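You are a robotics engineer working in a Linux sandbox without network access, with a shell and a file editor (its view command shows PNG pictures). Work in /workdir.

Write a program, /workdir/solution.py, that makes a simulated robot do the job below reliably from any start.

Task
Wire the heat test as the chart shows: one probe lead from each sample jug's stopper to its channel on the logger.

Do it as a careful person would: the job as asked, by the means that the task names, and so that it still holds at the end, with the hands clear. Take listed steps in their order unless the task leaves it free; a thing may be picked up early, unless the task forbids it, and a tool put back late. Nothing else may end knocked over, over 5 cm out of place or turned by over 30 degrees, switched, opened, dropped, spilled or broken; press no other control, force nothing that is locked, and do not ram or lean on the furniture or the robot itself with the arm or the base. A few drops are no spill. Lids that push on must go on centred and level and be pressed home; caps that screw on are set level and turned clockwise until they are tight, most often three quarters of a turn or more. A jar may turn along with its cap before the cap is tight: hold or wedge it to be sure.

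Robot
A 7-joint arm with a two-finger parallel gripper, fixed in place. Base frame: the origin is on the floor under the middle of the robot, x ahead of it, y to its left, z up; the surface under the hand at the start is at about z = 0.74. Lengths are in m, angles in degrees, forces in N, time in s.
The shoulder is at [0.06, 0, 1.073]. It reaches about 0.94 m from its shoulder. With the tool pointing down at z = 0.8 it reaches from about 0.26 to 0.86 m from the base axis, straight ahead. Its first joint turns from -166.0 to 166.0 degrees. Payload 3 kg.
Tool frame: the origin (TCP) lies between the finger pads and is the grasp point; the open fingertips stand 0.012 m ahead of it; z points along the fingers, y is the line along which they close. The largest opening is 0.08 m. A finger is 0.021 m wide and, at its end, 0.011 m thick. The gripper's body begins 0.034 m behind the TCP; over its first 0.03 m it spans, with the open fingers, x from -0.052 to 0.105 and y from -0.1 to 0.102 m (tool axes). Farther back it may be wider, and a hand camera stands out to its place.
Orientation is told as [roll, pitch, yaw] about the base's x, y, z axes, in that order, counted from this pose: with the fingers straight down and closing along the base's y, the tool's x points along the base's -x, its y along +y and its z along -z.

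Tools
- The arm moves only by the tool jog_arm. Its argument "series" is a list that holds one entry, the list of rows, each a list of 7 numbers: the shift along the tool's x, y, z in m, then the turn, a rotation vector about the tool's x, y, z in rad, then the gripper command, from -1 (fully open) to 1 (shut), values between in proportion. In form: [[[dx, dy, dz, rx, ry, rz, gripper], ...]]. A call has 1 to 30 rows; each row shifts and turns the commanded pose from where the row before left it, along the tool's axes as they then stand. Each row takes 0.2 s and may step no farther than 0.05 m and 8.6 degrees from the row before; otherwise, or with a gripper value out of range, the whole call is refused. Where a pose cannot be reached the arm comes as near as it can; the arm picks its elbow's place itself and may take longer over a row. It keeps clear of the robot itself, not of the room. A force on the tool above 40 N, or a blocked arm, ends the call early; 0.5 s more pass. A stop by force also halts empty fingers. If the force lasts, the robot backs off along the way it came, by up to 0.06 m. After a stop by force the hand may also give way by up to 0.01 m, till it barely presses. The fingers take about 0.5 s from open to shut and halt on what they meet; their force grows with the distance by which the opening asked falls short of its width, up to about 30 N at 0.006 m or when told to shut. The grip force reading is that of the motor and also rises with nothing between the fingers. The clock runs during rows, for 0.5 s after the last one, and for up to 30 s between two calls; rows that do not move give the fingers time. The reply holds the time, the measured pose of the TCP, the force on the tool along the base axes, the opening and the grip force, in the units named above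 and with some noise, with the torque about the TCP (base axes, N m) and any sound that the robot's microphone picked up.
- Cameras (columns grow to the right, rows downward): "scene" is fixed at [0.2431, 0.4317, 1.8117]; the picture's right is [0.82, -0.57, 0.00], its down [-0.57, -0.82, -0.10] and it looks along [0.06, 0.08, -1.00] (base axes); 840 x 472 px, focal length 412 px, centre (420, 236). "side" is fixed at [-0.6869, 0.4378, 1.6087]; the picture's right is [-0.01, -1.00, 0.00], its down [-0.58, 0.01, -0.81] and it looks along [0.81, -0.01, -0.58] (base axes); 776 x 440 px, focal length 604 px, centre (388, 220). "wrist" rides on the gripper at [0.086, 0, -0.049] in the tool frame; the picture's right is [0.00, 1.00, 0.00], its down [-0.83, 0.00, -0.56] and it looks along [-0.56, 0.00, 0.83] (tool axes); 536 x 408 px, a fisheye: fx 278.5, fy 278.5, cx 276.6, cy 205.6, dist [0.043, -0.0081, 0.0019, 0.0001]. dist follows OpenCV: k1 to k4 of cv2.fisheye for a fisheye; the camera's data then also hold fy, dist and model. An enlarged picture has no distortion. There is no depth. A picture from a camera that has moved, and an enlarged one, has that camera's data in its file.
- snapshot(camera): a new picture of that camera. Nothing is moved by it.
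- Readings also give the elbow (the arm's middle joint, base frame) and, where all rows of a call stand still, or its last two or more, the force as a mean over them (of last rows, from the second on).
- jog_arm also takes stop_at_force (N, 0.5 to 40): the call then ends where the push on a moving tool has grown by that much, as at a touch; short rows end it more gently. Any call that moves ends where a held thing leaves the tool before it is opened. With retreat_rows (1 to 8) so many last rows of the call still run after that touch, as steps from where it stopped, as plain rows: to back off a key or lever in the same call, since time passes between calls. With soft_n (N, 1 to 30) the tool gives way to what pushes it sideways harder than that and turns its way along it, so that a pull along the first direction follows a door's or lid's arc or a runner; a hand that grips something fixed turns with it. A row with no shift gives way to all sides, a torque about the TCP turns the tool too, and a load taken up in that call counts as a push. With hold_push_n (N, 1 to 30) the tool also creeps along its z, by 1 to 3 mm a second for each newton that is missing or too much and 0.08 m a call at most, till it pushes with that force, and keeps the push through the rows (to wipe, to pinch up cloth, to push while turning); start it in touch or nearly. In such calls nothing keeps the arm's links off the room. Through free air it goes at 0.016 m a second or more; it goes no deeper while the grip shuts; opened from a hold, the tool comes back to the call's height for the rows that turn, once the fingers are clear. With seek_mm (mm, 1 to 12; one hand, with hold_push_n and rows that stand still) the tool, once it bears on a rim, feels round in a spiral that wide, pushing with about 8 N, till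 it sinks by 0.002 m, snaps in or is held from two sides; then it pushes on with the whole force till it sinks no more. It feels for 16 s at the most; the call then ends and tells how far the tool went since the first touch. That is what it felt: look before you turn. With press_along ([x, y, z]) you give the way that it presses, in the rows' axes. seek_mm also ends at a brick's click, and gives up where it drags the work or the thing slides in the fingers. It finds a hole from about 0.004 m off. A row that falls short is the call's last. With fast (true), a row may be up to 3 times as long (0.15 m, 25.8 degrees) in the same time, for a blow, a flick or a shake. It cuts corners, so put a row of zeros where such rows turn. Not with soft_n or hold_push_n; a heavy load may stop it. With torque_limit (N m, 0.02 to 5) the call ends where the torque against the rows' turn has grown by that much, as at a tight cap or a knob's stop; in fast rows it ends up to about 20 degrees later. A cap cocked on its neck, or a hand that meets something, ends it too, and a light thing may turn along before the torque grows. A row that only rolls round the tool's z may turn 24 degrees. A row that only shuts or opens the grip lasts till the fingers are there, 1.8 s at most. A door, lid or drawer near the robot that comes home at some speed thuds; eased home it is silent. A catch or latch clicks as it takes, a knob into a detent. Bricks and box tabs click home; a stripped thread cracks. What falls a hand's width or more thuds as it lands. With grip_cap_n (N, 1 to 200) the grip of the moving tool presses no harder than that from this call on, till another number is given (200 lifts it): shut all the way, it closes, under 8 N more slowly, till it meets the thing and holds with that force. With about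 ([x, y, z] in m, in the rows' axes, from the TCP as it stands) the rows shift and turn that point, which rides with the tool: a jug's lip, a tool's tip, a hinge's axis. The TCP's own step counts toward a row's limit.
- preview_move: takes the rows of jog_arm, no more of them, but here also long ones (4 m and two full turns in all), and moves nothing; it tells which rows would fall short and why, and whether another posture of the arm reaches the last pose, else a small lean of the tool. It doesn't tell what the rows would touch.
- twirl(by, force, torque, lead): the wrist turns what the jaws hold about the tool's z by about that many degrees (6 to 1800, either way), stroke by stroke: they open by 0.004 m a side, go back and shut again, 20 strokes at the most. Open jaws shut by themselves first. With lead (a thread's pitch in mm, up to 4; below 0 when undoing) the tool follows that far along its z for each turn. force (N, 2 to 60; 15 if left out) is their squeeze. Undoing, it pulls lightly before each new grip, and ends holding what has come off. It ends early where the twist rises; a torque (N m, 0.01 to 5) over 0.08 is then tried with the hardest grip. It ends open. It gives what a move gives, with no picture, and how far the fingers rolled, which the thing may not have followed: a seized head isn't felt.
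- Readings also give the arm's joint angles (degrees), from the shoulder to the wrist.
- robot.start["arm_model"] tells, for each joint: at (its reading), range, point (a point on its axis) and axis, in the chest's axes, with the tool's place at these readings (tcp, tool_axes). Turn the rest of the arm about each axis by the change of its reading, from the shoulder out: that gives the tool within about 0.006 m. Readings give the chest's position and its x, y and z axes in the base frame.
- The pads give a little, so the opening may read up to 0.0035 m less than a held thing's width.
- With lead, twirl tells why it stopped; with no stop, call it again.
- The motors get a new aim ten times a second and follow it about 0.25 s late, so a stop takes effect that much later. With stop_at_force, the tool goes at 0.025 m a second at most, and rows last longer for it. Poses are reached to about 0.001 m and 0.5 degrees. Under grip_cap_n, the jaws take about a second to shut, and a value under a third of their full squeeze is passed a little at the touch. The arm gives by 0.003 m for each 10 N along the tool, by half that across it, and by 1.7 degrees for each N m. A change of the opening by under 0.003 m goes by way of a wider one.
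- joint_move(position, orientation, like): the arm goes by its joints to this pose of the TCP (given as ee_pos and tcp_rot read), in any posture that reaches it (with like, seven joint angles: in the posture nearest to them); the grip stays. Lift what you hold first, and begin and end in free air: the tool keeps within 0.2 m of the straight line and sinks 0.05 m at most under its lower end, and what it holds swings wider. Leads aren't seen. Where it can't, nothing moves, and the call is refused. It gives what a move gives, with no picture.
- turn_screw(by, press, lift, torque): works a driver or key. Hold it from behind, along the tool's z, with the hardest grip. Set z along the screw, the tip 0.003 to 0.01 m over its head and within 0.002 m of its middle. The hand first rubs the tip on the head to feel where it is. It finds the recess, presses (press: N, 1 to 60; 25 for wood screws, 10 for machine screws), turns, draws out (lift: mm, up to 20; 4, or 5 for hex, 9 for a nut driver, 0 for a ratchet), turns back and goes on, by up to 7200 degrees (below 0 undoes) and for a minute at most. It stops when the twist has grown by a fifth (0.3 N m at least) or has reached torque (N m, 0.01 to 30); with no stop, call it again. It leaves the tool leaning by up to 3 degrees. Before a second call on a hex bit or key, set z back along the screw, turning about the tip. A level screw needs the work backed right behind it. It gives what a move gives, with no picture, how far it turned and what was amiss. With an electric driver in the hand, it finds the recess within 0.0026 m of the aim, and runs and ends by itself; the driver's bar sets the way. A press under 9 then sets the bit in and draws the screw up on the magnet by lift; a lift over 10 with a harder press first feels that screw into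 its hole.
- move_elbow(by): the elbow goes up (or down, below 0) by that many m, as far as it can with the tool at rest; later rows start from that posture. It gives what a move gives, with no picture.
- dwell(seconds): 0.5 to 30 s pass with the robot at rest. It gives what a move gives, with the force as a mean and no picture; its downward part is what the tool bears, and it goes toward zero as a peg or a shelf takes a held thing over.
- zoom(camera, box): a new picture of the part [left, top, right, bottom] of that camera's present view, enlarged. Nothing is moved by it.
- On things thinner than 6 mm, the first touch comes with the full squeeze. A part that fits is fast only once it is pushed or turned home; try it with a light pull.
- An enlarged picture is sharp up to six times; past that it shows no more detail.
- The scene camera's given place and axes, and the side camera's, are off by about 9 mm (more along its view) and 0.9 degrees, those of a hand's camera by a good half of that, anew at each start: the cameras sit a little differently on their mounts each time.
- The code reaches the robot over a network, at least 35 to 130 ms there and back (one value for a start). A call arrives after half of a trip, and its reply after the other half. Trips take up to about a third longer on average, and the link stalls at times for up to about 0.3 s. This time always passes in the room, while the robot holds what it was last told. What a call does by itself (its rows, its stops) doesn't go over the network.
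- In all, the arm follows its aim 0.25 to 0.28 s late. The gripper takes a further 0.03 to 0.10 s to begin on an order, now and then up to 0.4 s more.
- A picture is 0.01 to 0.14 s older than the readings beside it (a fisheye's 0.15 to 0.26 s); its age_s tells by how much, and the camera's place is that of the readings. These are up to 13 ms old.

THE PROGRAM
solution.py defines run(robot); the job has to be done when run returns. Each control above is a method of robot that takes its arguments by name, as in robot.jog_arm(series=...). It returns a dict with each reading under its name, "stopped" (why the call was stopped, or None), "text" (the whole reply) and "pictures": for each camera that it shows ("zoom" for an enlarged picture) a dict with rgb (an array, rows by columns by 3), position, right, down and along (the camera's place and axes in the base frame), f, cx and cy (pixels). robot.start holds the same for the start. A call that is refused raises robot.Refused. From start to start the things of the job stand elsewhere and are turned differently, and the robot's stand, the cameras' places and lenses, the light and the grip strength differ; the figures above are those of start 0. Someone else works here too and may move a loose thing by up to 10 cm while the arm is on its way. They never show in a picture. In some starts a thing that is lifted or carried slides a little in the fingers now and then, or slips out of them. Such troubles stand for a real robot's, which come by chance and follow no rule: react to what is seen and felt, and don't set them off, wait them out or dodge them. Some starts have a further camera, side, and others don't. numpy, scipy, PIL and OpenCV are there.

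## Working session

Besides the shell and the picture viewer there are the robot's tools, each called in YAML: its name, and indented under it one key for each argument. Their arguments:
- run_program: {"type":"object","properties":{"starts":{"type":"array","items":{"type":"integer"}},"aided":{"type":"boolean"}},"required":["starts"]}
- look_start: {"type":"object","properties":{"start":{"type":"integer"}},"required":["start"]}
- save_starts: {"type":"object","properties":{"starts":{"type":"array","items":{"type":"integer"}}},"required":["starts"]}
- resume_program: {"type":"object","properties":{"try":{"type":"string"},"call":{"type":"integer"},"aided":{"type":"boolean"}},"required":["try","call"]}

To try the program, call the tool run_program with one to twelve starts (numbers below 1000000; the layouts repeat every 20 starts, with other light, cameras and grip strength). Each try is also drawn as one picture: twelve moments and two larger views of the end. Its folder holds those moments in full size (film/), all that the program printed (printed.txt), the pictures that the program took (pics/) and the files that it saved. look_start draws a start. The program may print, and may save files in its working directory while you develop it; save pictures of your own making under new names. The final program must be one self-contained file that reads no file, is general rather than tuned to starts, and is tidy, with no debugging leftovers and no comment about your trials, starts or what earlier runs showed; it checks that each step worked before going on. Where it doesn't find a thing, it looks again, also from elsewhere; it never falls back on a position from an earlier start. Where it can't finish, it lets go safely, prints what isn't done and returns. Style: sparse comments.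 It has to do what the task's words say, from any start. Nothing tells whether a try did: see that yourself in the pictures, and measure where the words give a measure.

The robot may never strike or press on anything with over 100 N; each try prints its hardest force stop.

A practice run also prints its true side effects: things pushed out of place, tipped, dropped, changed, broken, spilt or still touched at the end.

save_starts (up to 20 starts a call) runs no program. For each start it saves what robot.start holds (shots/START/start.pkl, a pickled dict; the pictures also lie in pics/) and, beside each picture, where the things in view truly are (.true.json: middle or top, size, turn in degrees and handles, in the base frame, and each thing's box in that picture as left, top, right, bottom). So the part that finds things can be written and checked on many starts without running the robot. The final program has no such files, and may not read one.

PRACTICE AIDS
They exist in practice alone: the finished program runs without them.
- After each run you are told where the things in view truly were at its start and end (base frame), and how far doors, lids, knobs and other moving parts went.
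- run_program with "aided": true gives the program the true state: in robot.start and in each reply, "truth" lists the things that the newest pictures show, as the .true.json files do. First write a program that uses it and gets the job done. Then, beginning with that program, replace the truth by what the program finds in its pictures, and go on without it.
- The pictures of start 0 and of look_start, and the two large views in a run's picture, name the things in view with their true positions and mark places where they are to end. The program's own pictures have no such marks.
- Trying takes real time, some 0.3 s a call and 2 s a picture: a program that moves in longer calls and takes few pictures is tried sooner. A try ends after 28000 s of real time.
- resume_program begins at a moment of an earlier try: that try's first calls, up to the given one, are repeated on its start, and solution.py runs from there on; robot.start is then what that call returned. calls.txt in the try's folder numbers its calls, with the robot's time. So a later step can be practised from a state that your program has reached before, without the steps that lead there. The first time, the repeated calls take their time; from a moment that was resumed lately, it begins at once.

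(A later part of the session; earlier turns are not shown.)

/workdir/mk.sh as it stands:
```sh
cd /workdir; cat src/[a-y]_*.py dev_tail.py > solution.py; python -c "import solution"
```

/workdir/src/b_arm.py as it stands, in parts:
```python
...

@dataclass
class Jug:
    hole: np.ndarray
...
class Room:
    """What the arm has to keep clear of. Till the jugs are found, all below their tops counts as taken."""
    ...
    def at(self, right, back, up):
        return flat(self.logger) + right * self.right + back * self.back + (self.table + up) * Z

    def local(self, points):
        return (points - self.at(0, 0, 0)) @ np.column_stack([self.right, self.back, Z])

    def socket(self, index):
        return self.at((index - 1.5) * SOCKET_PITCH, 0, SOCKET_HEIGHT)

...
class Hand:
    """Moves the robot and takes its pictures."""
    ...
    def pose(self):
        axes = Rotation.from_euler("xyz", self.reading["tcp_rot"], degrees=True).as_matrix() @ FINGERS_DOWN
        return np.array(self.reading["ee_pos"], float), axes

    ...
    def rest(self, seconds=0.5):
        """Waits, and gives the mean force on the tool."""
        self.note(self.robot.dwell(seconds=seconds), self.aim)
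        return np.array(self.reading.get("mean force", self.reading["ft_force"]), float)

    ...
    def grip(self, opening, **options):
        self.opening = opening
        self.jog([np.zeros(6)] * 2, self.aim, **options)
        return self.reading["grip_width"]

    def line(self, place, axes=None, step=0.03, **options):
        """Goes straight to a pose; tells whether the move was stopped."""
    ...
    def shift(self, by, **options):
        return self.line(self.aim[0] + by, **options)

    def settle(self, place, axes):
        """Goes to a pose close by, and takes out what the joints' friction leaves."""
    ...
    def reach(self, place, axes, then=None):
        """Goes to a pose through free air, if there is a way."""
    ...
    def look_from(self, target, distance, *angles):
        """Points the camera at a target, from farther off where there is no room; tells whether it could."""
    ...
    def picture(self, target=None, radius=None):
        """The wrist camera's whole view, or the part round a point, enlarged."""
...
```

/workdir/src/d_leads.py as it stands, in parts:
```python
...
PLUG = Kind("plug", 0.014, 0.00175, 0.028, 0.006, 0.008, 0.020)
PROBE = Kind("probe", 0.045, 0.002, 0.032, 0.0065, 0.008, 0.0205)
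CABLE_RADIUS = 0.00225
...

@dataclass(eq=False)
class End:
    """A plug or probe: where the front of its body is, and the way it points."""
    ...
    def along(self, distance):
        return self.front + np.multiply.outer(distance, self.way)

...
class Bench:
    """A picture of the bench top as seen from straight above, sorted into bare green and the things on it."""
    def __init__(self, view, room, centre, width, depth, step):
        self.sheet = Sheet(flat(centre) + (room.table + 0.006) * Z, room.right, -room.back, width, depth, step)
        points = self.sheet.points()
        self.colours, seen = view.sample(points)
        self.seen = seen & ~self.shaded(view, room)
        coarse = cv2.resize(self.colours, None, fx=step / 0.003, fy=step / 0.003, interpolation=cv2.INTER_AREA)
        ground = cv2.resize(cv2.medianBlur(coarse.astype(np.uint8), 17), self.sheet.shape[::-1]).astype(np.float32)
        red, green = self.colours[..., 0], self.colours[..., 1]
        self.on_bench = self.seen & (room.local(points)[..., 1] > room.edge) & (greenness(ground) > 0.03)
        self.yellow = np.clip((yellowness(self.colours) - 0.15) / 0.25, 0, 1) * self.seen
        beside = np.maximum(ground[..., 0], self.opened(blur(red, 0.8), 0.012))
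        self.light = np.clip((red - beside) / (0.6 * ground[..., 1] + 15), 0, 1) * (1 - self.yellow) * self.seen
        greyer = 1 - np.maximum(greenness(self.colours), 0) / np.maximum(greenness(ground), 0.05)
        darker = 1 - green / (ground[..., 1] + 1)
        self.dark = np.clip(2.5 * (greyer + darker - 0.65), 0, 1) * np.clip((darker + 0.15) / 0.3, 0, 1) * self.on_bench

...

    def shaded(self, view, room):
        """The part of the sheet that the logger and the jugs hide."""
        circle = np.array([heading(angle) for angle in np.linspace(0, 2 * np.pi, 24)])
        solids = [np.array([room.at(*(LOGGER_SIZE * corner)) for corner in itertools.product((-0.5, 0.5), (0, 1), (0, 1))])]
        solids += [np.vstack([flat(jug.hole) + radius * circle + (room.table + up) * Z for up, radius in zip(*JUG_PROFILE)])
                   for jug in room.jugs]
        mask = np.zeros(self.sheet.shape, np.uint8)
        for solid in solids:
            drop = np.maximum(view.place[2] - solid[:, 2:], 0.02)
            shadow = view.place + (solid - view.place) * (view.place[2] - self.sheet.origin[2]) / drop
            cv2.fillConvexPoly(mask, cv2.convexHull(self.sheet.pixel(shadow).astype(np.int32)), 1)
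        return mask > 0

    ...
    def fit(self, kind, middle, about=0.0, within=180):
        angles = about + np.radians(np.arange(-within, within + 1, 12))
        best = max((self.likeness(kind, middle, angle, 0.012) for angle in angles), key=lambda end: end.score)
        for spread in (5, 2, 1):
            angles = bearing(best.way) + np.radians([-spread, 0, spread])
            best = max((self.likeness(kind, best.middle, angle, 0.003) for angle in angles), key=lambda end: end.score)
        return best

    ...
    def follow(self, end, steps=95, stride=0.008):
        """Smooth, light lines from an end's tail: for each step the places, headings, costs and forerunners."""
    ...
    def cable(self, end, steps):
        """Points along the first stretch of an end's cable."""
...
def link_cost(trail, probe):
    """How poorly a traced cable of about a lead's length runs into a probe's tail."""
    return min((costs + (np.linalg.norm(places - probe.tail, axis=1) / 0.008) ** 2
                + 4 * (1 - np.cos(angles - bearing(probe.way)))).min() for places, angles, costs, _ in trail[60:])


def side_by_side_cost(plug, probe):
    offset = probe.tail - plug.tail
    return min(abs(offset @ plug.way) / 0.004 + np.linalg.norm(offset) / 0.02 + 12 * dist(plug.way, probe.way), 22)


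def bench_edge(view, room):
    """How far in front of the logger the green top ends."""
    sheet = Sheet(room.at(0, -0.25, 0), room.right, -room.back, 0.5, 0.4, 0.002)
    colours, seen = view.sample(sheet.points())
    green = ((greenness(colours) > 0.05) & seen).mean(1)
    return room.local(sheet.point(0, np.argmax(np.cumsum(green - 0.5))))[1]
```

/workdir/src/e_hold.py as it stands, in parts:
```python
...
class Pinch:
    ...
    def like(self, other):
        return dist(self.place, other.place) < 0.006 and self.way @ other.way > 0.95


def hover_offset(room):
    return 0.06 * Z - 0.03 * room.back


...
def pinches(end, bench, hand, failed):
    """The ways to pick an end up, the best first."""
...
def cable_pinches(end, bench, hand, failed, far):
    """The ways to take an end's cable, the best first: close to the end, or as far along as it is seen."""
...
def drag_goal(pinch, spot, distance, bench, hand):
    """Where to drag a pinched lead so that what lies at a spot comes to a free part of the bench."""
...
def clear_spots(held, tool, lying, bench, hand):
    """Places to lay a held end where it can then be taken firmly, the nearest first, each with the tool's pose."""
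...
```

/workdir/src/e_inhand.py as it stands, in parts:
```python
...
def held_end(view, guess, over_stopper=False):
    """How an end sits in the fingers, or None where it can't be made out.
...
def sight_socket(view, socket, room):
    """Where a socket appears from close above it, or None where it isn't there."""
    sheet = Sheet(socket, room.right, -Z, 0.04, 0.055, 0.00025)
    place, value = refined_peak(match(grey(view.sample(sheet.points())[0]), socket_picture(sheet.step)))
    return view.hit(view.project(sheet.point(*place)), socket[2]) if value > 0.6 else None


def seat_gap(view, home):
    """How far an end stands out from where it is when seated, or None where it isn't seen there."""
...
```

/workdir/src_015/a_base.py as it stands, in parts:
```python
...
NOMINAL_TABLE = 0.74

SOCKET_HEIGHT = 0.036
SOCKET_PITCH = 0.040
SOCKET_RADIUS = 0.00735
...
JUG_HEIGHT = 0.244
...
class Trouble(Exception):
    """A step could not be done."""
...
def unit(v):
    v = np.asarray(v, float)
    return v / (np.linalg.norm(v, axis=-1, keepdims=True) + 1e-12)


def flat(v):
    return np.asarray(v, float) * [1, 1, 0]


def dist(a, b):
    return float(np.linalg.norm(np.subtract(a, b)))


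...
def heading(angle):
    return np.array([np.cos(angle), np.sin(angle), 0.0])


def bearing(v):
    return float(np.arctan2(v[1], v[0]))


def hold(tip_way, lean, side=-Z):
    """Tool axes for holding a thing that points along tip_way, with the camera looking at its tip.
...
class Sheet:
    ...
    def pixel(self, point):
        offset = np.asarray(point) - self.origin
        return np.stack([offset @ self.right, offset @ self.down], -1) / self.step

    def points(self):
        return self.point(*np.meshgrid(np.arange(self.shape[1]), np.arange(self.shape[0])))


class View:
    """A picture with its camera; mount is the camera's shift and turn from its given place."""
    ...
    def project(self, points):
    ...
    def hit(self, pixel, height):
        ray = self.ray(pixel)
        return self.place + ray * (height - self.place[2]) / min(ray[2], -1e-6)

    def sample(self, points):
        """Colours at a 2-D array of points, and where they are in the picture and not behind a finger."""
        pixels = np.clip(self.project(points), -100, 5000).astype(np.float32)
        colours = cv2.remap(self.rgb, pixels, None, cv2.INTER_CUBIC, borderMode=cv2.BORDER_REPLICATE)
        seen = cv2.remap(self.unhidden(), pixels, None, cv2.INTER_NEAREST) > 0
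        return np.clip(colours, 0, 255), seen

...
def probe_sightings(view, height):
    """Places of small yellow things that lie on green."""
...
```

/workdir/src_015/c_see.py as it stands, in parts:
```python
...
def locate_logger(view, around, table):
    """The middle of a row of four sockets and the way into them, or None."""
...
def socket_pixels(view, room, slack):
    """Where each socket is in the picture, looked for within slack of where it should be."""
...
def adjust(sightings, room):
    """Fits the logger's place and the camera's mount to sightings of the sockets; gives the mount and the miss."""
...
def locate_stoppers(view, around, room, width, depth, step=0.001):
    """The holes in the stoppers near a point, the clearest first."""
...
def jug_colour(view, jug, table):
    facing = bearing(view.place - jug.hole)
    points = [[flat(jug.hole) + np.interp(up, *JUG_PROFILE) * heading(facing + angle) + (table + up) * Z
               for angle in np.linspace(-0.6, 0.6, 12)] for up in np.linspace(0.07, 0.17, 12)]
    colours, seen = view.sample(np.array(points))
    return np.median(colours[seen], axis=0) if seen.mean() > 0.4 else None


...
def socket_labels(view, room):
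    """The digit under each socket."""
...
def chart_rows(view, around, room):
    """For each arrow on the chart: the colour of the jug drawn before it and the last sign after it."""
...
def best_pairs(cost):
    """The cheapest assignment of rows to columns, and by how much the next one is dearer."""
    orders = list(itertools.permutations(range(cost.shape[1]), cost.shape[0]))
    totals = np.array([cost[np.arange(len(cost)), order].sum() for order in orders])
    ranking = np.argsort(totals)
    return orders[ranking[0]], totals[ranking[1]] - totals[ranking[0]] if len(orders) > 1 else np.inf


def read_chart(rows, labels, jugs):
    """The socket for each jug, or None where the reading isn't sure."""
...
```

```bash
cd /workdir; cat > src/f_job.py <<'E'


# ---------------------------------------------------------------- the job

@dataclass(eq=False)
class Lead:
    ends: dict
    jug: Jug
    seated: set = field(default_factory=set)
    failed: dict = field(default_factory=lambda: {PLUG: [], PROBE: []})


class Survey:
    """Finds the logger, the jugs, the chart's pairs and the leads, and keeps track of them."""

    def __init__(self, robot):
        self.robot, self.room = robot, Room()
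        self.hand = Hand(robot, self.room)
        self.leads, self.bench = [], None

    @property
    def yaw(self):
        return bearing(self.room.back)

    def lookouts(self):
        """Places where the logger may be, each with the way to look at it."""
        seen = [place for picture in self.robot.start["pictures"].values()
                for place in probe_sightings(View(picture), NOMINAL_TABLE)]
        if seen:
            middle = np.median(seen, axis=0)
            for swing in (0, 0.4, -0.4):
                yield flat(middle) + 0.15 * heading(bearing(middle) + swing), bearing(middle) + swing
        for angle in np.radians([0, 30, -30, 60, -60, 90, -90, 120, -120]):
            yield 0.62 * heading(angle), angle

    def find_logger(self):
        """Finds the logger and sets the camera's mount by it; gives the pictures of its sockets' numbers."""
        hand, room = self.hand, self.room
        for place, yaw in self.lookouts():
            room.table, room.jugs, hand.mount = NOMINAL_TABLE, [], np.zeros(6)
            target = place + (room.table + SOCKET_HEIGHT) * Z
            if not hand.look_from(target, 0.5, 52, yaw):
                continue
            first = hand.picture(target, 0.26)
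            found = locate_logger(first, target, room.table)
            if found:
                room.logger, room.back = found
                self.find_jugs()
                labels = self.calibrate(first) if room.jugs else None
                if labels:
                    return labels
        raise Trouble("the logger isn't found")

    def calibrate(self, first):
        hand, room, labels = self.hand, self.room, None
        sightings, miss = [(first, socket_pixels(first, room, 0.01))], np.inf
        for i, (distance, pitch, swing, roll) in enumerate((
                (0.33, 40, 0, 0), (0.29, 32, -30, 0), (0.29, 60, -30, 30), (0.27, 70, 0, 0),
                (0.29, 60, 30, -30), (0.29, 32, 30, 0), (0.2, 48, 0, 0))):
            if hand.look_from(room.logger, distance, pitch, self.yaw + np.radians(swing), roll):
                view = hand.picture(room.logger, 0.095)
                found = socket_pixels(view, room, 0.02 if i < 3 else 0.008)
                if len(found) < 2 and len(sightings) < 2:
                    return None
                sightings.append((view, found))
                hand.mount, miss = adjust(sightings, room)
        print("   calibrated", len(sightings), round(miss * 1000, 2), hand.mount * 1000)
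        return socket_labels(sightings[1][0], room) if len(sightings) > 3 and miss < 0.001 else None

    def jug_views(self):
        for right, distance, pitch in ((0, 0.33, 58), (-0.2, 0.3, 65), (0.2, 0.3, 65), (0, 0.42, 45)):
            if self.hand.look_from(self.room.at(right, 0.03, JUG_HEIGHT), distance, pitch, self.yaw):
                yield self.hand.picture()

    def find_jugs(self):
        """Finds the stoppers that have no probe yet, wherever they now stand."""
        room = self.room
        missing = [jug for jug in room.jugs if not jug.wired]
        for view in self.jug_views():
            holes = locate_stoppers(view, room.at(0, 0.02, 0), room, 1.1, 0.34)
            holes = [hole for hole in holes if all(dist(hole, jug.hole) > 0.05 for jug in room.jugs if jug not in missing)]
            moves = np.array([dist(jug.hole, hole) for jug in missing for hole in holes]).reshape(len(missing), len(holes))
            pairs = [(missing[i], holes[j]) for i, j in zip(*linear_sum_assignment(moves)) if moves[i, j] < 0.13]
            for jug, hole in pairs:
                if dist(jug.hole, hole) > 0.01: print("   JUG MOVED", room.local(jug.hole), room.local(hole))
                jug.hole = hole
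                missing.remove(jug)
            if not self.leads:
                spare = [hole for hole in holes if all(dist(hole, jug.hole) > 0.1 for jug in room.jugs)]
                room.jugs += [Jug(hole) for hole in spare[:CHANNELS - len(room.jugs)]]
                for jug in room.jugs:
                    jug.colour = jug_colour(view, jug, room.table) if jug.colour is None else jug.colour
            if not missing and len(room.jugs) == CHANNELS and all(jug.colour is not None for jug in room.jugs):
                break

    def find_channels(self, labels):
        hand, room = self.hand, self.room
        chart = room.at(0, 0.25, 0.28)
        for distance, pitch, swing in ((0.45, 32, 0), (0.4, 22, 0), (0.52, 32, 0.2), (0.52, 32, -0.2), (0.36, 40, 0)):
            if hand.look_from(chart, distance, pitch, self.yaw + swing):
                channels = read_chart(chart_rows(hand.picture(chart, 0.28), chart, room), labels, room.jugs)
                if channels:
                    for jug, channel in zip(room.jugs, channels):
                        jug.channel = channel
                    return
        raise Trouble("the chart can't be read")

    def bench_views(self):
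        hand, room = self.hand, self.room
        for right, distance in ((0, 0.36), (-0.2, 0.3), (0.2, 0.3), (-0.38, 0.3), (0.38, 0.3)):
            if hand.look_from(room.at(right, -0.13, 0), distance, 72, self.yaw):
                view = hand.picture()
                if self.bench is None:
                    room.edge = bench_edge(view, room) + 0.004
                bench = Bench(view, room, room.at(0, -0.12, 0), 1.2, 0.46, 0.001)
                if right == 0 or self.bench is None:
                    self.bench = bench
                yield view, bench

    def sightings(self):
        """The loose ends seen so far, after each further look at the bench."""
        found = []
        for view, bench in self.bench_views():
            hidden = [view.hit(view.project(self.home(lead, kind).middle), self.room.table + 0.006)
                      for lead in self.leads for kind in lead.seated]
            for end in bench.ends(PLUG) + bench.ends(PROBE):
                if all(dist(end.middle, place) > 0.015 for place in hidden):
                    end.bench = bench
                    found.append(end)
            found.sort(key=lambda end: -end.score)
            found = [end for i, end in enumerate(found)
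                     if all(dist(end.middle, other.middle) > 0.012 or end.kind is not other.kind for other in found[:i])]
            yield {kind: [end for end in found if end.kind is kind] for kind in (PLUG, PROBE)}

    def find_leads(self):
        """Pairs plugs with probes, and gives each lead the channel that spares crossing the others."""
        room, count, found = self.room, len(self.room.jugs), {}
        for found in self.sightings():
            if all(len(ends) >= count and ends[count - 1].score > 0.5 for ends in found.values()):
                break
        if not found or any(len(ends) < count for ends in found.values()):
            raise Trouble("not all the leads can be seen")
        plugs, probes = found[PLUG][:count], found[PROBE][:count]
        plugs.sort(key=lambda plug: np.arctan2(*-room.local(plug.along(-0.12))[1::-1]) % (2 * np.pi))
        trails = [self.bench.follow(plug) for plug in plugs]
        order = best_pairs(np.array([[side_by_side_cost(plug, probe) + min(link_cost(trail, probe), 60) / 3
                                      for probe in probes] for plug, trail in zip(plugs, trails)]))[0]
        jugs = sorted(room.jugs, key=lambda jug: jug.channel)
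        self.leads = [Lead({PLUG: plug, PROBE: probes[i]}, jug) for plug, i, jug in zip(plugs, order, jugs)]

    def track(self):
        """Finds the loose ends again; gives those that were seen, with their leads."""
        seen = []
        for found in self.sightings():
            seen, sure = [], True
            for kind, ends in found.items():
                leads = [lead for lead in self.leads if kind not in lead.seated]
                moves = np.array([[dist(lead.ends[kind].middle, end.middle) for end in ends] for lead in leads])
                moves = moves.reshape(len(leads), len(ends))
                doubts = np.array([max(0.6 - end.score, 0) for end in ends])
                pairs = list(zip(*linear_sum_assignment(np.minimum(moves, 0.04) + 0.1 * moves + 0.2 * doubts)))
                sure &= len(pairs) == len(leads) and all(moves[i, j] < 0.03 or doubts[j] < 0.05 for i, j in pairs)
                seen += [(leads[i], ends[j]) for i, j in pairs]
            if sure:
                break
        for lead, end in seen:
            if dist(lead.ends[end.kind].middle, end.middle) > 0.012: print("   moved", end.kind.name, lead.jug.channel + 1, self.room.local(lead.ends[end.kind].middle)[:2].round(3), self.room.local(end.middle)[:2].round(3), round(end.score, 2))
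            lead.ends[end.kind] = end
        return seen

    def home(self, lead, kind):
        """An end as it stands when it is seated."""
        if kind is PLUG:
            return End(kind, self.room.socket(lead.jug.channel), self.room.back)
        return End(kind, lead.jug.hole, -Z)

    def survey(self):
        self.hand.grip(0.08)
        labels = self.find_logger()
        self.find_jugs()
        self.find_channels(labels)
        self.find_leads()


class Job(Survey):
    def __init__(self, robot):
        super().__init__(robot)
        self.held = self.way_out = self.way_back = None

    def mark(self, lead, kind, seated):
        (lead.seated.add if seated else lead.seated.discard)(kind)
        lead.jug.wired = PROBE in lead.seated
        self.room.plugged = {lead.jug.channel for lead in self.leads if PLUG in lead.seated}

    def choose(self, seen):
        """The end to take next, with its pinches: plugs before probes, and what lies free before what doesn't."""
        def rank(lead, end):
            outer = abs(lead.jug.channel - 1.5) > 1
            return (4 + outer if end.kind is PROBE else 1 - outer) + 1.5 * len(lead.failed[end.kind])

        best = None
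        for lead, end in sorted(seen, key=lambda pair: rank(*pair)):
            if (best and best[0] < rank(lead, end)) or (end.kind is PROBE and PLUG not in lead.seated and best):
                continue
            options = pinches(end, end.bench, self.hand, lead.failed[end.kind])
            if not options or options[0].cost > 7:
                options += cable_pinches(end, end.bench, self.hand, lead.failed[end.kind], far=False)
                options.sort(key=lambda pinch: pinch.cost)
            if options:
                choice = rank(lead, end) + 8 * options[0].dirt + 0.1 * options[0].cost, lead, end, options
                best = min(best or choice, choice, key=lambda entry: entry[0])
        return best and best[1:]

    def hover(self, options):
        """Goes above the best pinch that the arm can get to."""
        tried = []
        for pinch in options:
            if len(tried) < 8 and not any(pinch.like(other) for other in tried):
                if self.hand.reach(pinch.place + hover_offset(self.room), pinch.axes, pinch.place):
                    return pinch
                tried.append(pinch)
        raise Trouble("the arm can't get at the lead")

    def look_closer(self, lead, end, pinch):
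        """Sees the end from close by, and sets the pinch by that."""
        hand, kind = self.hand, end.kind
        hand.rest()
        close = Bench(hand.picture(end.middle, 0.075), self.room, end.middle, 0.2, 0.2, 0.0005)
        sharp = close.fit(kind, end.middle, bearing(end.way), 24)
        print("   refit", round(sharp.score, 2), ((sharp.front - end.front)[:2] * 1000).round(1))
        if sharp.score < 0.42:
            raise Trouble(f"the {kind.name} is no longer there")
        sharp.bench, lead.ends[kind] = end.bench, sharp
        for option in pinches(sharp, close, hand, lead.failed[kind]):
            if option.way @ pinch.way > 0.9:
                return option
        raise Trouble(f"no room to take the {kind.name}")

    def close_on(self, pinch):
        """Goes down to the bench and shuts the fingers, gently at first; gives the width held."""
        hand, above = self.hand, pinch.place + 0.02 * Z
        print("   pinch", pinch.handle, "raised" * pinch.raised, "open", round(pinch.opening, 3), "dirt", round(pinch.dirt, 2), "lean", round(np.degrees(np.arccos(-pinch.axes[2, 2]))))
        hand.grip(pinch.opening)
        if hand.line(above, pinch.axes, stop_at_force=5):
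            raise Trouble("the hand met something on its way down")
        hand.settle(above, pinch.axes)
        touched = hand.line(pinch.place + 0.005 * Z, step=0.003, stop_at_force=4)
        if touched or hand.line(pinch.place - (0 if pinch.raised else 0.003 * Z), step=0.001, stop_at_force=3):
            hand.shift(0.001 * Z)
        print("   down", ((hand.pose()[0] - pinch.place) * 1000).round(1))
        if hand.pose()[0][2] > self.room.table + TOUCH_HEIGHT + OVER_CABLES + 0.004:
            raise Trouble("the hand can't get down to the bench")
        hand.grip(0.0, grip_cap_n=12)
        width = hand.grip(0.0, grip_cap_n=200)
        print("   closed", width, ((hand.pose()[0] - pinch.place) * 1000).round(1))
        if width < 2 * pinch.handle.radius - 0.0035:
            raise Trouble("the fingers missed the lead")
        self.way_back = hand.pose(), pinch.opening
        return width

    def take(self, lead, end, pinch):
        """Picks an end up; tells whether it is held well enough to be put in."""
        hand, room, kind, handle = self.hand, self.room, end.kind, pinch.handle
        square = self.close_on(pinch) < 2 * handle.radius + 0.001
        place = hand.pose()[0]
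        if square:
            way = pinch.way * np.sign(pinch.way @ end.way)
            end = End(kind, flat(place) - way * handle.along + (room.table + kind.radius) * Z, way)
        self.grasp(end)
        other = PROBE if kind is PLUG else PLUG
        hand.tether = (self.home(lead, other) if other in lead.seated else lead.ends[other]).tail
        return handle.firm and square and place[2] < room.table + TOUCH_HEIGHT + 0.0035

    def grasp(self, end):
        """Notes how an end sits in the hand."""
        place, axes = self.hand.pose()
        self.held = End(end.kind, axes.T @ (end.front - place), axes.T @ end.way)
        self.hand.load = self.held.along(np.linspace(-end.kind.body, end.kind.pin, 6))

    def in_hand(self):
        place, axes = self.hand.pose()
        return End(self.held.kind, place + axes @ self.held.front, axes @ self.held.way)

    def inspect(self, over_stopper=False):
        """Looks how the end sits in the fingers now; gives the picture."""
        self.hand.rest()
        if self.hand.reading["grip_width"] < 0.007:
            raise Trouble("the end has slipped out of the fingers")
        guess = self.in_hand()
        view = self.hand.picture(guess.along(guess.kind.pin / 2 - 0.018), 0.055)
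        end = held_end(view, guess, over_stopper)
        if end is None:
            raise Trouble("the end sits badly in the fingers")
        self.grasp(end)
        return view

    def let_go(self, opening, away):
        hand = self.hand
        hand.grip(opening)
        self.held = self.way_out = self.way_back = None
        hand.load = np.zeros((0, 3))
        hand.shift(away, stop_at_force=6)
        hand.grip(0.08)

    def lay_down(self, place, opening):
        hand = self.hand
        hand.line(place + 0.006 * Z, step=0.005, stop_at_force=6)
        hand.line(place + 0.001 * Z, step=0.002, stop_at_force=4)
        self.let_go(opening, 0.05 * Z - 0.01 * self.room.back)

    def shift_end(self, lead, pinch):
        """Lays the held end where it can be taken better."""
        hand, held, tool = self.hand, self.in_hand(), self.hand.pose()
        lying, goal = lead.ends[held.kind], tool[0]
        hand.shift(0.025 * Z)
        for end, (place, axes) in itertools.islice(clear_spots(held, tool, lying, lying.bench, hand), 0, 60, 5):
            if hand.reach(place + 0.025 * Z, axes, place):
                lead.ends[end.kind], goal = end, place
                print("   laid at", self.room.local(end.middle)[:2].round(3), round(np.degrees(bearing(end.way) - self.yaw)))
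                break
        self.lay_down(goal, pinch.opening)

    def drag(self, pinch, spot, distance, bench):
        """Pulls a lead over the bench by its cable."""
        hand, goal = self.hand, drag_goal(pinch, spot, distance, bench, self.hand)
        self.close_on(pinch)
        hand.shift(0.008 * Z)
        hand.line(goal + 0.008 * Z, step=0.005, stop_at_force=5)
        self.lay_down(flat(hand.pose()[0]) + goal[2] * Z, pinch.opening)

    def fetch(self, lead, kind):
        """Draws an end that can't be seen or reached back onto the bench, starting from the lead's other end."""
        other = PROBE if kind is PLUG else PLUG
        if other is PROBE and other in lead.seated:
            raise Trouble("a plug can't be found")
        end = lead.ends[other]
        if other in lead.seated:
            home = self.home(lead, other)
            end = End(other, self.bench.below(home.tail) + home.front - home.tail, home.way)
        pinch = self.hover(cable_pinches(end, self.bench, self.hand, lead.failed[kind], far=True))
        lead.failed[kind].append(pinch)
        self.drag(pinch, pinch.place, 0.14, self.bench)

    def aligned(self, home, side, gap):
        """The tool pose that puts the held end on a hole's axis with its tip a gap before the mouth."""
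        axes = hold(home.way, np.degrees(np.arctan2(self.held.way[2], self.held.way[0])), side)
        return home.along(-home.kind.pin - gap) - axes @ self.held.front, axes

    def sides(self, kind):
        return [-Z] if kind is PLUG else [heading(self.yaw + angle) for angle in np.radians([0, 20, -20, 40, -40])]

    def carry(self, lead, kind):
        """Brings the held end before its hole; gives the side that the hand holds it from."""
        hand, home = self.hand, self.home(lead, kind)
        hand.shift(0.02 * Z)
        hand.shift(0.03 * Z - 0.02 * self.room.back)
        self.inspect()
        for side in self.sides(kind):
            if hand.reach(*self.aligned(home, side, 0.025 if kind is PLUG else 0.06), self.aligned(home, side, -kind.pin)[0]):
                return side
        raise Trouble(f"no way to carry the {kind.name}")

    def line_up(self, lead, kind, side):
        """Sights the hole and the held end together; gives the end as it is to stand."""
        hand, room, jug = self.hand, self.room, lead.jug
        if kind is PROBE:
            hand.rest()
            holes = locate_stoppers(hand.picture(jug.hole, 0.05), jug.hole, room, 0.07, 0.07, 0.0003)
            if not holes:
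                raise Trouble("the stopper isn't where it was")
            jug.hole = holes[0]
        home = self.home(lead, kind)
        self.way_out = home
        for _ in range(3):
            hand.line(*self.aligned(home, side, 0.008), stop_at_force=4)
            view = self.inspect(over_stopper=kind is PROBE)
            if abs(self.depth(home) + 0.008) < 0.003:
                break
        if kind is PLUG:
            home.front = sight_socket(view, home.front, room)
            if home.front is None:
                home.front = room.socket(jug.channel)
                raise Trouble("the socket isn't where it was")
            print("   socket", ((room.local(home.front) - room.local(room.socket(jug.channel)))[:2] * 1000).round(1))
        return home

    def depth(self, home):
        return (self.in_hand().along(home.kind.pin) - home.front) @ home.way

    def enter(self, home, side):
        """Feels for the hole with the tip, mainly along the line of sight, where the picture tells least."""
        hand, across = self.hand, np.cross(home.way, side)
        for deeper, sideways in ((0, 0), (1, 0), (-1, 0), (2, 0), (-2, 0), (3, 0), (-3, 0), (0, 1), (0, -1)):
            place, axes = self.aligned(home, side, 0.004)
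            hand.settle(place + 0.0022 * (deeper * side + sideways * across), axes)
            stopped = hand.shift(0.011 * home.way, step=0.001, stop_at_force=8)
            print("   peck", deeper, sideways, bool(stopped), round(self.depth(home) * 1000, 1), hand.reading["ft_force"])
            if self.depth(home) > 0.0038:
                return
            hand.shift(-(self.depth(home) + 0.004) * home.way)
            if hand.reading["grip_width"] < 0.007:
                break
        raise Trouble(f"the {home.kind.name} doesn't go in")

    def ease(self, home):
        """Gives way to what pushes the hand across the hole's axis."""
        for _ in range(3):
            force = self.hand.rest(0.8)
            across = force - home.way * (force @ home.way)
            print("   ease", (across @ np.column_stack([self.room.right, self.room.back, Z])).round(1))
            if np.linalg.norm(across) < 2:
                break
            self.hand.shift(0.0012 * unit(across))

    def grip_pose(self, home, side, gap):
        """The tool pose for a full grip on an end that stands a gap out of its hole."""
        return home.along(-gap - home.kind.grip - 0.001) - 0.003 * side, hold(home.way, LEANS[0], side)

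    def grip_in_hole(self, home, side, gap):
        hand = self.hand
        hand.line(*self.grip_pose(home, side, gap), step=0.004, stop_at_force=5)
        hand.settle(*self.grip_pose(home, side, gap))
        hand.grip(0.0, grip_cap_n=12)
        if hand.grip(0.0, grip_cap_n=200) < 0.007:
            raise Trouble(f"the {home.kind.name} has come out again")
        self.grasp(End(home.kind, home.along(-gap), home.way))

    def press_home(self, home, side):
        """Pushes till the end snaps in, with a fresh grip where it binds."""
        hand, kind, snaps = self.hand, home.kind, self.hand.snaps
        for attempt in range(4):
            if attempt > 1:
                gap = kind.pin - self.depth(home)
                hand.grip(0.022)
                self.grip_in_hole(home, side, gap)
            self.ease(home)
            if self.depth(home) < kind.pin - 0.012:
                hand.shift((kind.pin - 0.008 - self.depth(home)) * home.way, step=0.003, stop_at_force=16)
            hand.shift((kind.pin + 0.008 - self.depth(home)) * home.way, step=0.001, stop_at_force=20 if attempt else 16)
            print("   push", hand.snaps - snaps, round(self.depth(home) * 1000, 1), hand.reading["ft_force"])
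            if hand.snaps > snaps or (attempt > 1 and self.depth(home) > kind.pin - 0.002):
                return
        raise Trouble(f"the {kind.name} doesn't snap home")

    def leave(self, lead, kind):
        self.mark(lead, kind, True)
        self.let_go(0.024, -0.07 * self.hand.aim[1][:, 2])

    def insert(self, lead, kind):
        side = self.carry(lead, kind)
        home = self.line_up(lead, kind, side)
        self.enter(home, side)
        self.press_home(home, side)
        self.leave(lead, kind)

    def recover(self):
        """Draws out what is half in, lays what is held back where it lay, and lifts the hand clear."""
        hand, home = self.hand, self.way_out
        print("   recover", hand.reading["grip_width"], self.room.local(hand.pose()[0]).round(3))
        holding = hand.opening == 0 and hand.reading["grip_width"] > 0.001
        if holding and home is not None:
            hand.shift(-max(self.depth(home) + 0.025, 0) * home.way, step=0.004, stop_at_force=25)
        if holding and self.way_back is not None:
            (place, axes), opening = self.way_back
            if dist(hand.pose()[0], place) < 0.03 or hand.reach(place + 0.025 * Z, axes, place):
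                self.lay_down(place, opening)
                return
        near_bench = hand.pose()[0][2] < self.room.table + 0.03
        self.let_go(max(hand.reading["grip_width"] + 0.012, hand.opening),
                    0.05 * Z - 0.01 * self.room.back if near_bench else -0.05 * hand.aim[1][:, 2])

    def step(self):
        """Takes one end a step nearer to its place."""
        self.find_jugs()
        choice = self.choose(self.track())
        if choice is None:
            self.fetch(*self.undone()[0])
            return
        lead, end, options = choice
        print("#", self.hand.reading["time"], end.kind.name, lead.jug.channel + 1, self.room.local(end.middle)[:2].round(3), round(np.degrees(bearing(end.way) - self.yaw)), round(end.score, 2), "cost", round(options[0].cost, 1))
        pinch = options[0]
        try:
            pinch = self.hover(options)
            if pinch.handle.radius == CABLE_RADIUS:
                self.drag(pinch, end.middle, 0.08, end.bench)
                return
            pinch = self.look_closer(lead, end, pinch)
            print("   skew", round(np.degrees(np.arccos(np.clip(pinch.way @ end.way, -1, 1)))))
            if self.take(lead, lead.ends[end.kind], pinch):
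                self.insert(lead, end.kind)
            else:
                self.shift_end(lead, pinch)
        finally:
            lead.failed[end.kind].append(pinch)

    def undone(self):
        return [(lead, kind) for kind in (PLUG, PROBE) for lead in self.leads if kind not in lead.seated]

    def gap_seen(self, home):
        """Looks how far an end stands out of its hole, from further places if it isn't seen there."""
        gap = None
        for pitch, swing in ((70, 0), (60, 0.5), (60, -0.5)) if home.kind is PLUG else ((25, 0), (25, 0.5), (25, -0.5)):
            if self.hand.look_from(home.middle, 0.22, pitch, self.yaw + swing):
                gap = seat_gap(self.hand.picture(home.middle, 0.075), home)
                if gap is not None and gap < 0.003:
                    break
        return gap

    def check(self):
        """Looks at every seated end, and presses home what has been drawn out a little."""
        for lead, kind in itertools.product(self.leads, (PLUG,)):
            self.check_end(lead, kind)
        for lead in sorted(self.leads, key=lambda lead: self.room.local(lead.jug.hole)[0]):
            self.check_end(lead, PROBE)

    def check_end(self, lead, kind):
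        hand, home = self.hand, self.home(lead, kind)
        gap = self.gap_seen(home)
        if gap is None:
            print("   NOT SEEN", kind.name, lead.jug.channel + 1)
        elif gap > 0.003:
            print("   STANDS OUT", kind.name, lead.jug.channel + 1)

    def work(self):
        self.survey()
        for _ in range(30):
            if not self.undone():
                break
            try:
                self.step()
            except Trouble as trouble:
                print("!!", trouble)
                self.recover()
        self.check()
        self.find_jugs()
        print("undone", [(lead.jug.channel + 1, kind.name) for lead, kind in self.undone()])


def run(robot):
    Job(robot).work()
E
python - <<'E'
p='/workdir/src/a_base.py'; s=open(p).read()
s=s.replace("SOCKET_HEIGHT = 0.036\n","CHANNELS = 4\nSOCKET_HEIGHT = 0.036\n")
open(p,'w').write(s)
p='/workdir/src/b_arm.py'; s=open(p).read()
s=s.replace("@dataclass\nclass Jug:","@dataclass(eq=False)\nclass Jug:")
open(p,'w').write(s)
p='/workdir/src/d_leads.py'; s=open(p).read()
s=s.replace('''        points = self.sheet.points()
        self.colours, seen = view.sample(points)
        self.seen = seen &''','''        self.eye, points = view.place, self.sheet.points()
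        self.colours, seen = view.sample(points)
        self.seen = seen &''')
s=s.replace('''            drop = np.maximum(view.place[2] - solid[:, 2:], 0.02)
            shadow = view.place + (solid - view.place) * (view.place[2] - self.sheet.origin[2]) / drop
            cv2.fillConvexPoly(mask, cv2.convexHull(self.sheet.pixel(shadow).astype(np.int32)), 1)
''','''            cv2.fillConvexPoly(mask, cv2.convexHull(self.sheet.pixel(self.below(solid)).astype(np.int32)), 1)
''')
s=s.replace('''    def shaded(self, view, room):''','''    def below(self, points):
        """Where raised points show on the sheet."""
        drop = np.maximum(self.eye[2] - points[..., 2:], 0.02)
        return self.eye + (points - self.eye) * (self.eye[2] - self.sheet.origin[2]) / drop

    def shaded(self, room):''').replace("self.shaded(view, room)","self.shaded(room)")
open(p,'w').write(s)
E
sh mk.sh; python -m pyflakes solution.py 2>/dev/null; python t5.py | head -3
```

```text
0 pl:F0 pl:F40 pl:s110>-86,-111,-60 pl:F0 pr:F5 pr:F0 pr:F0 pr:F20 1.2
1 pl:F0 pl:s80>130,-94,45 pl:F0 pl:s150>26,-118,-75 pr:F0 pr:F45 pr:F0 pr:s175>226,-134,90 2.3
2 pl:F40 pl:F0 pl:F30 pl:F0 pr:F0 pr:F0 pr:F0 pr:F10 0.7
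```

```bash
cd /workdir; python - <<'E'
p='src/f_job.py'; s=open(p).read()
s=s.replace("+ 1.5 * len(lead.failed[end.kind])","+ 0.6 * len(lead.failed[end.kind])")
s=s.replace("(end.kind is PROBE and PLUG not in lead.seated and best)","(end.kind is PROBE and PLUG not in lead.seated)")
open(p,'w').write(s)
E
sh mk.sh
```

```text
(no output)
```

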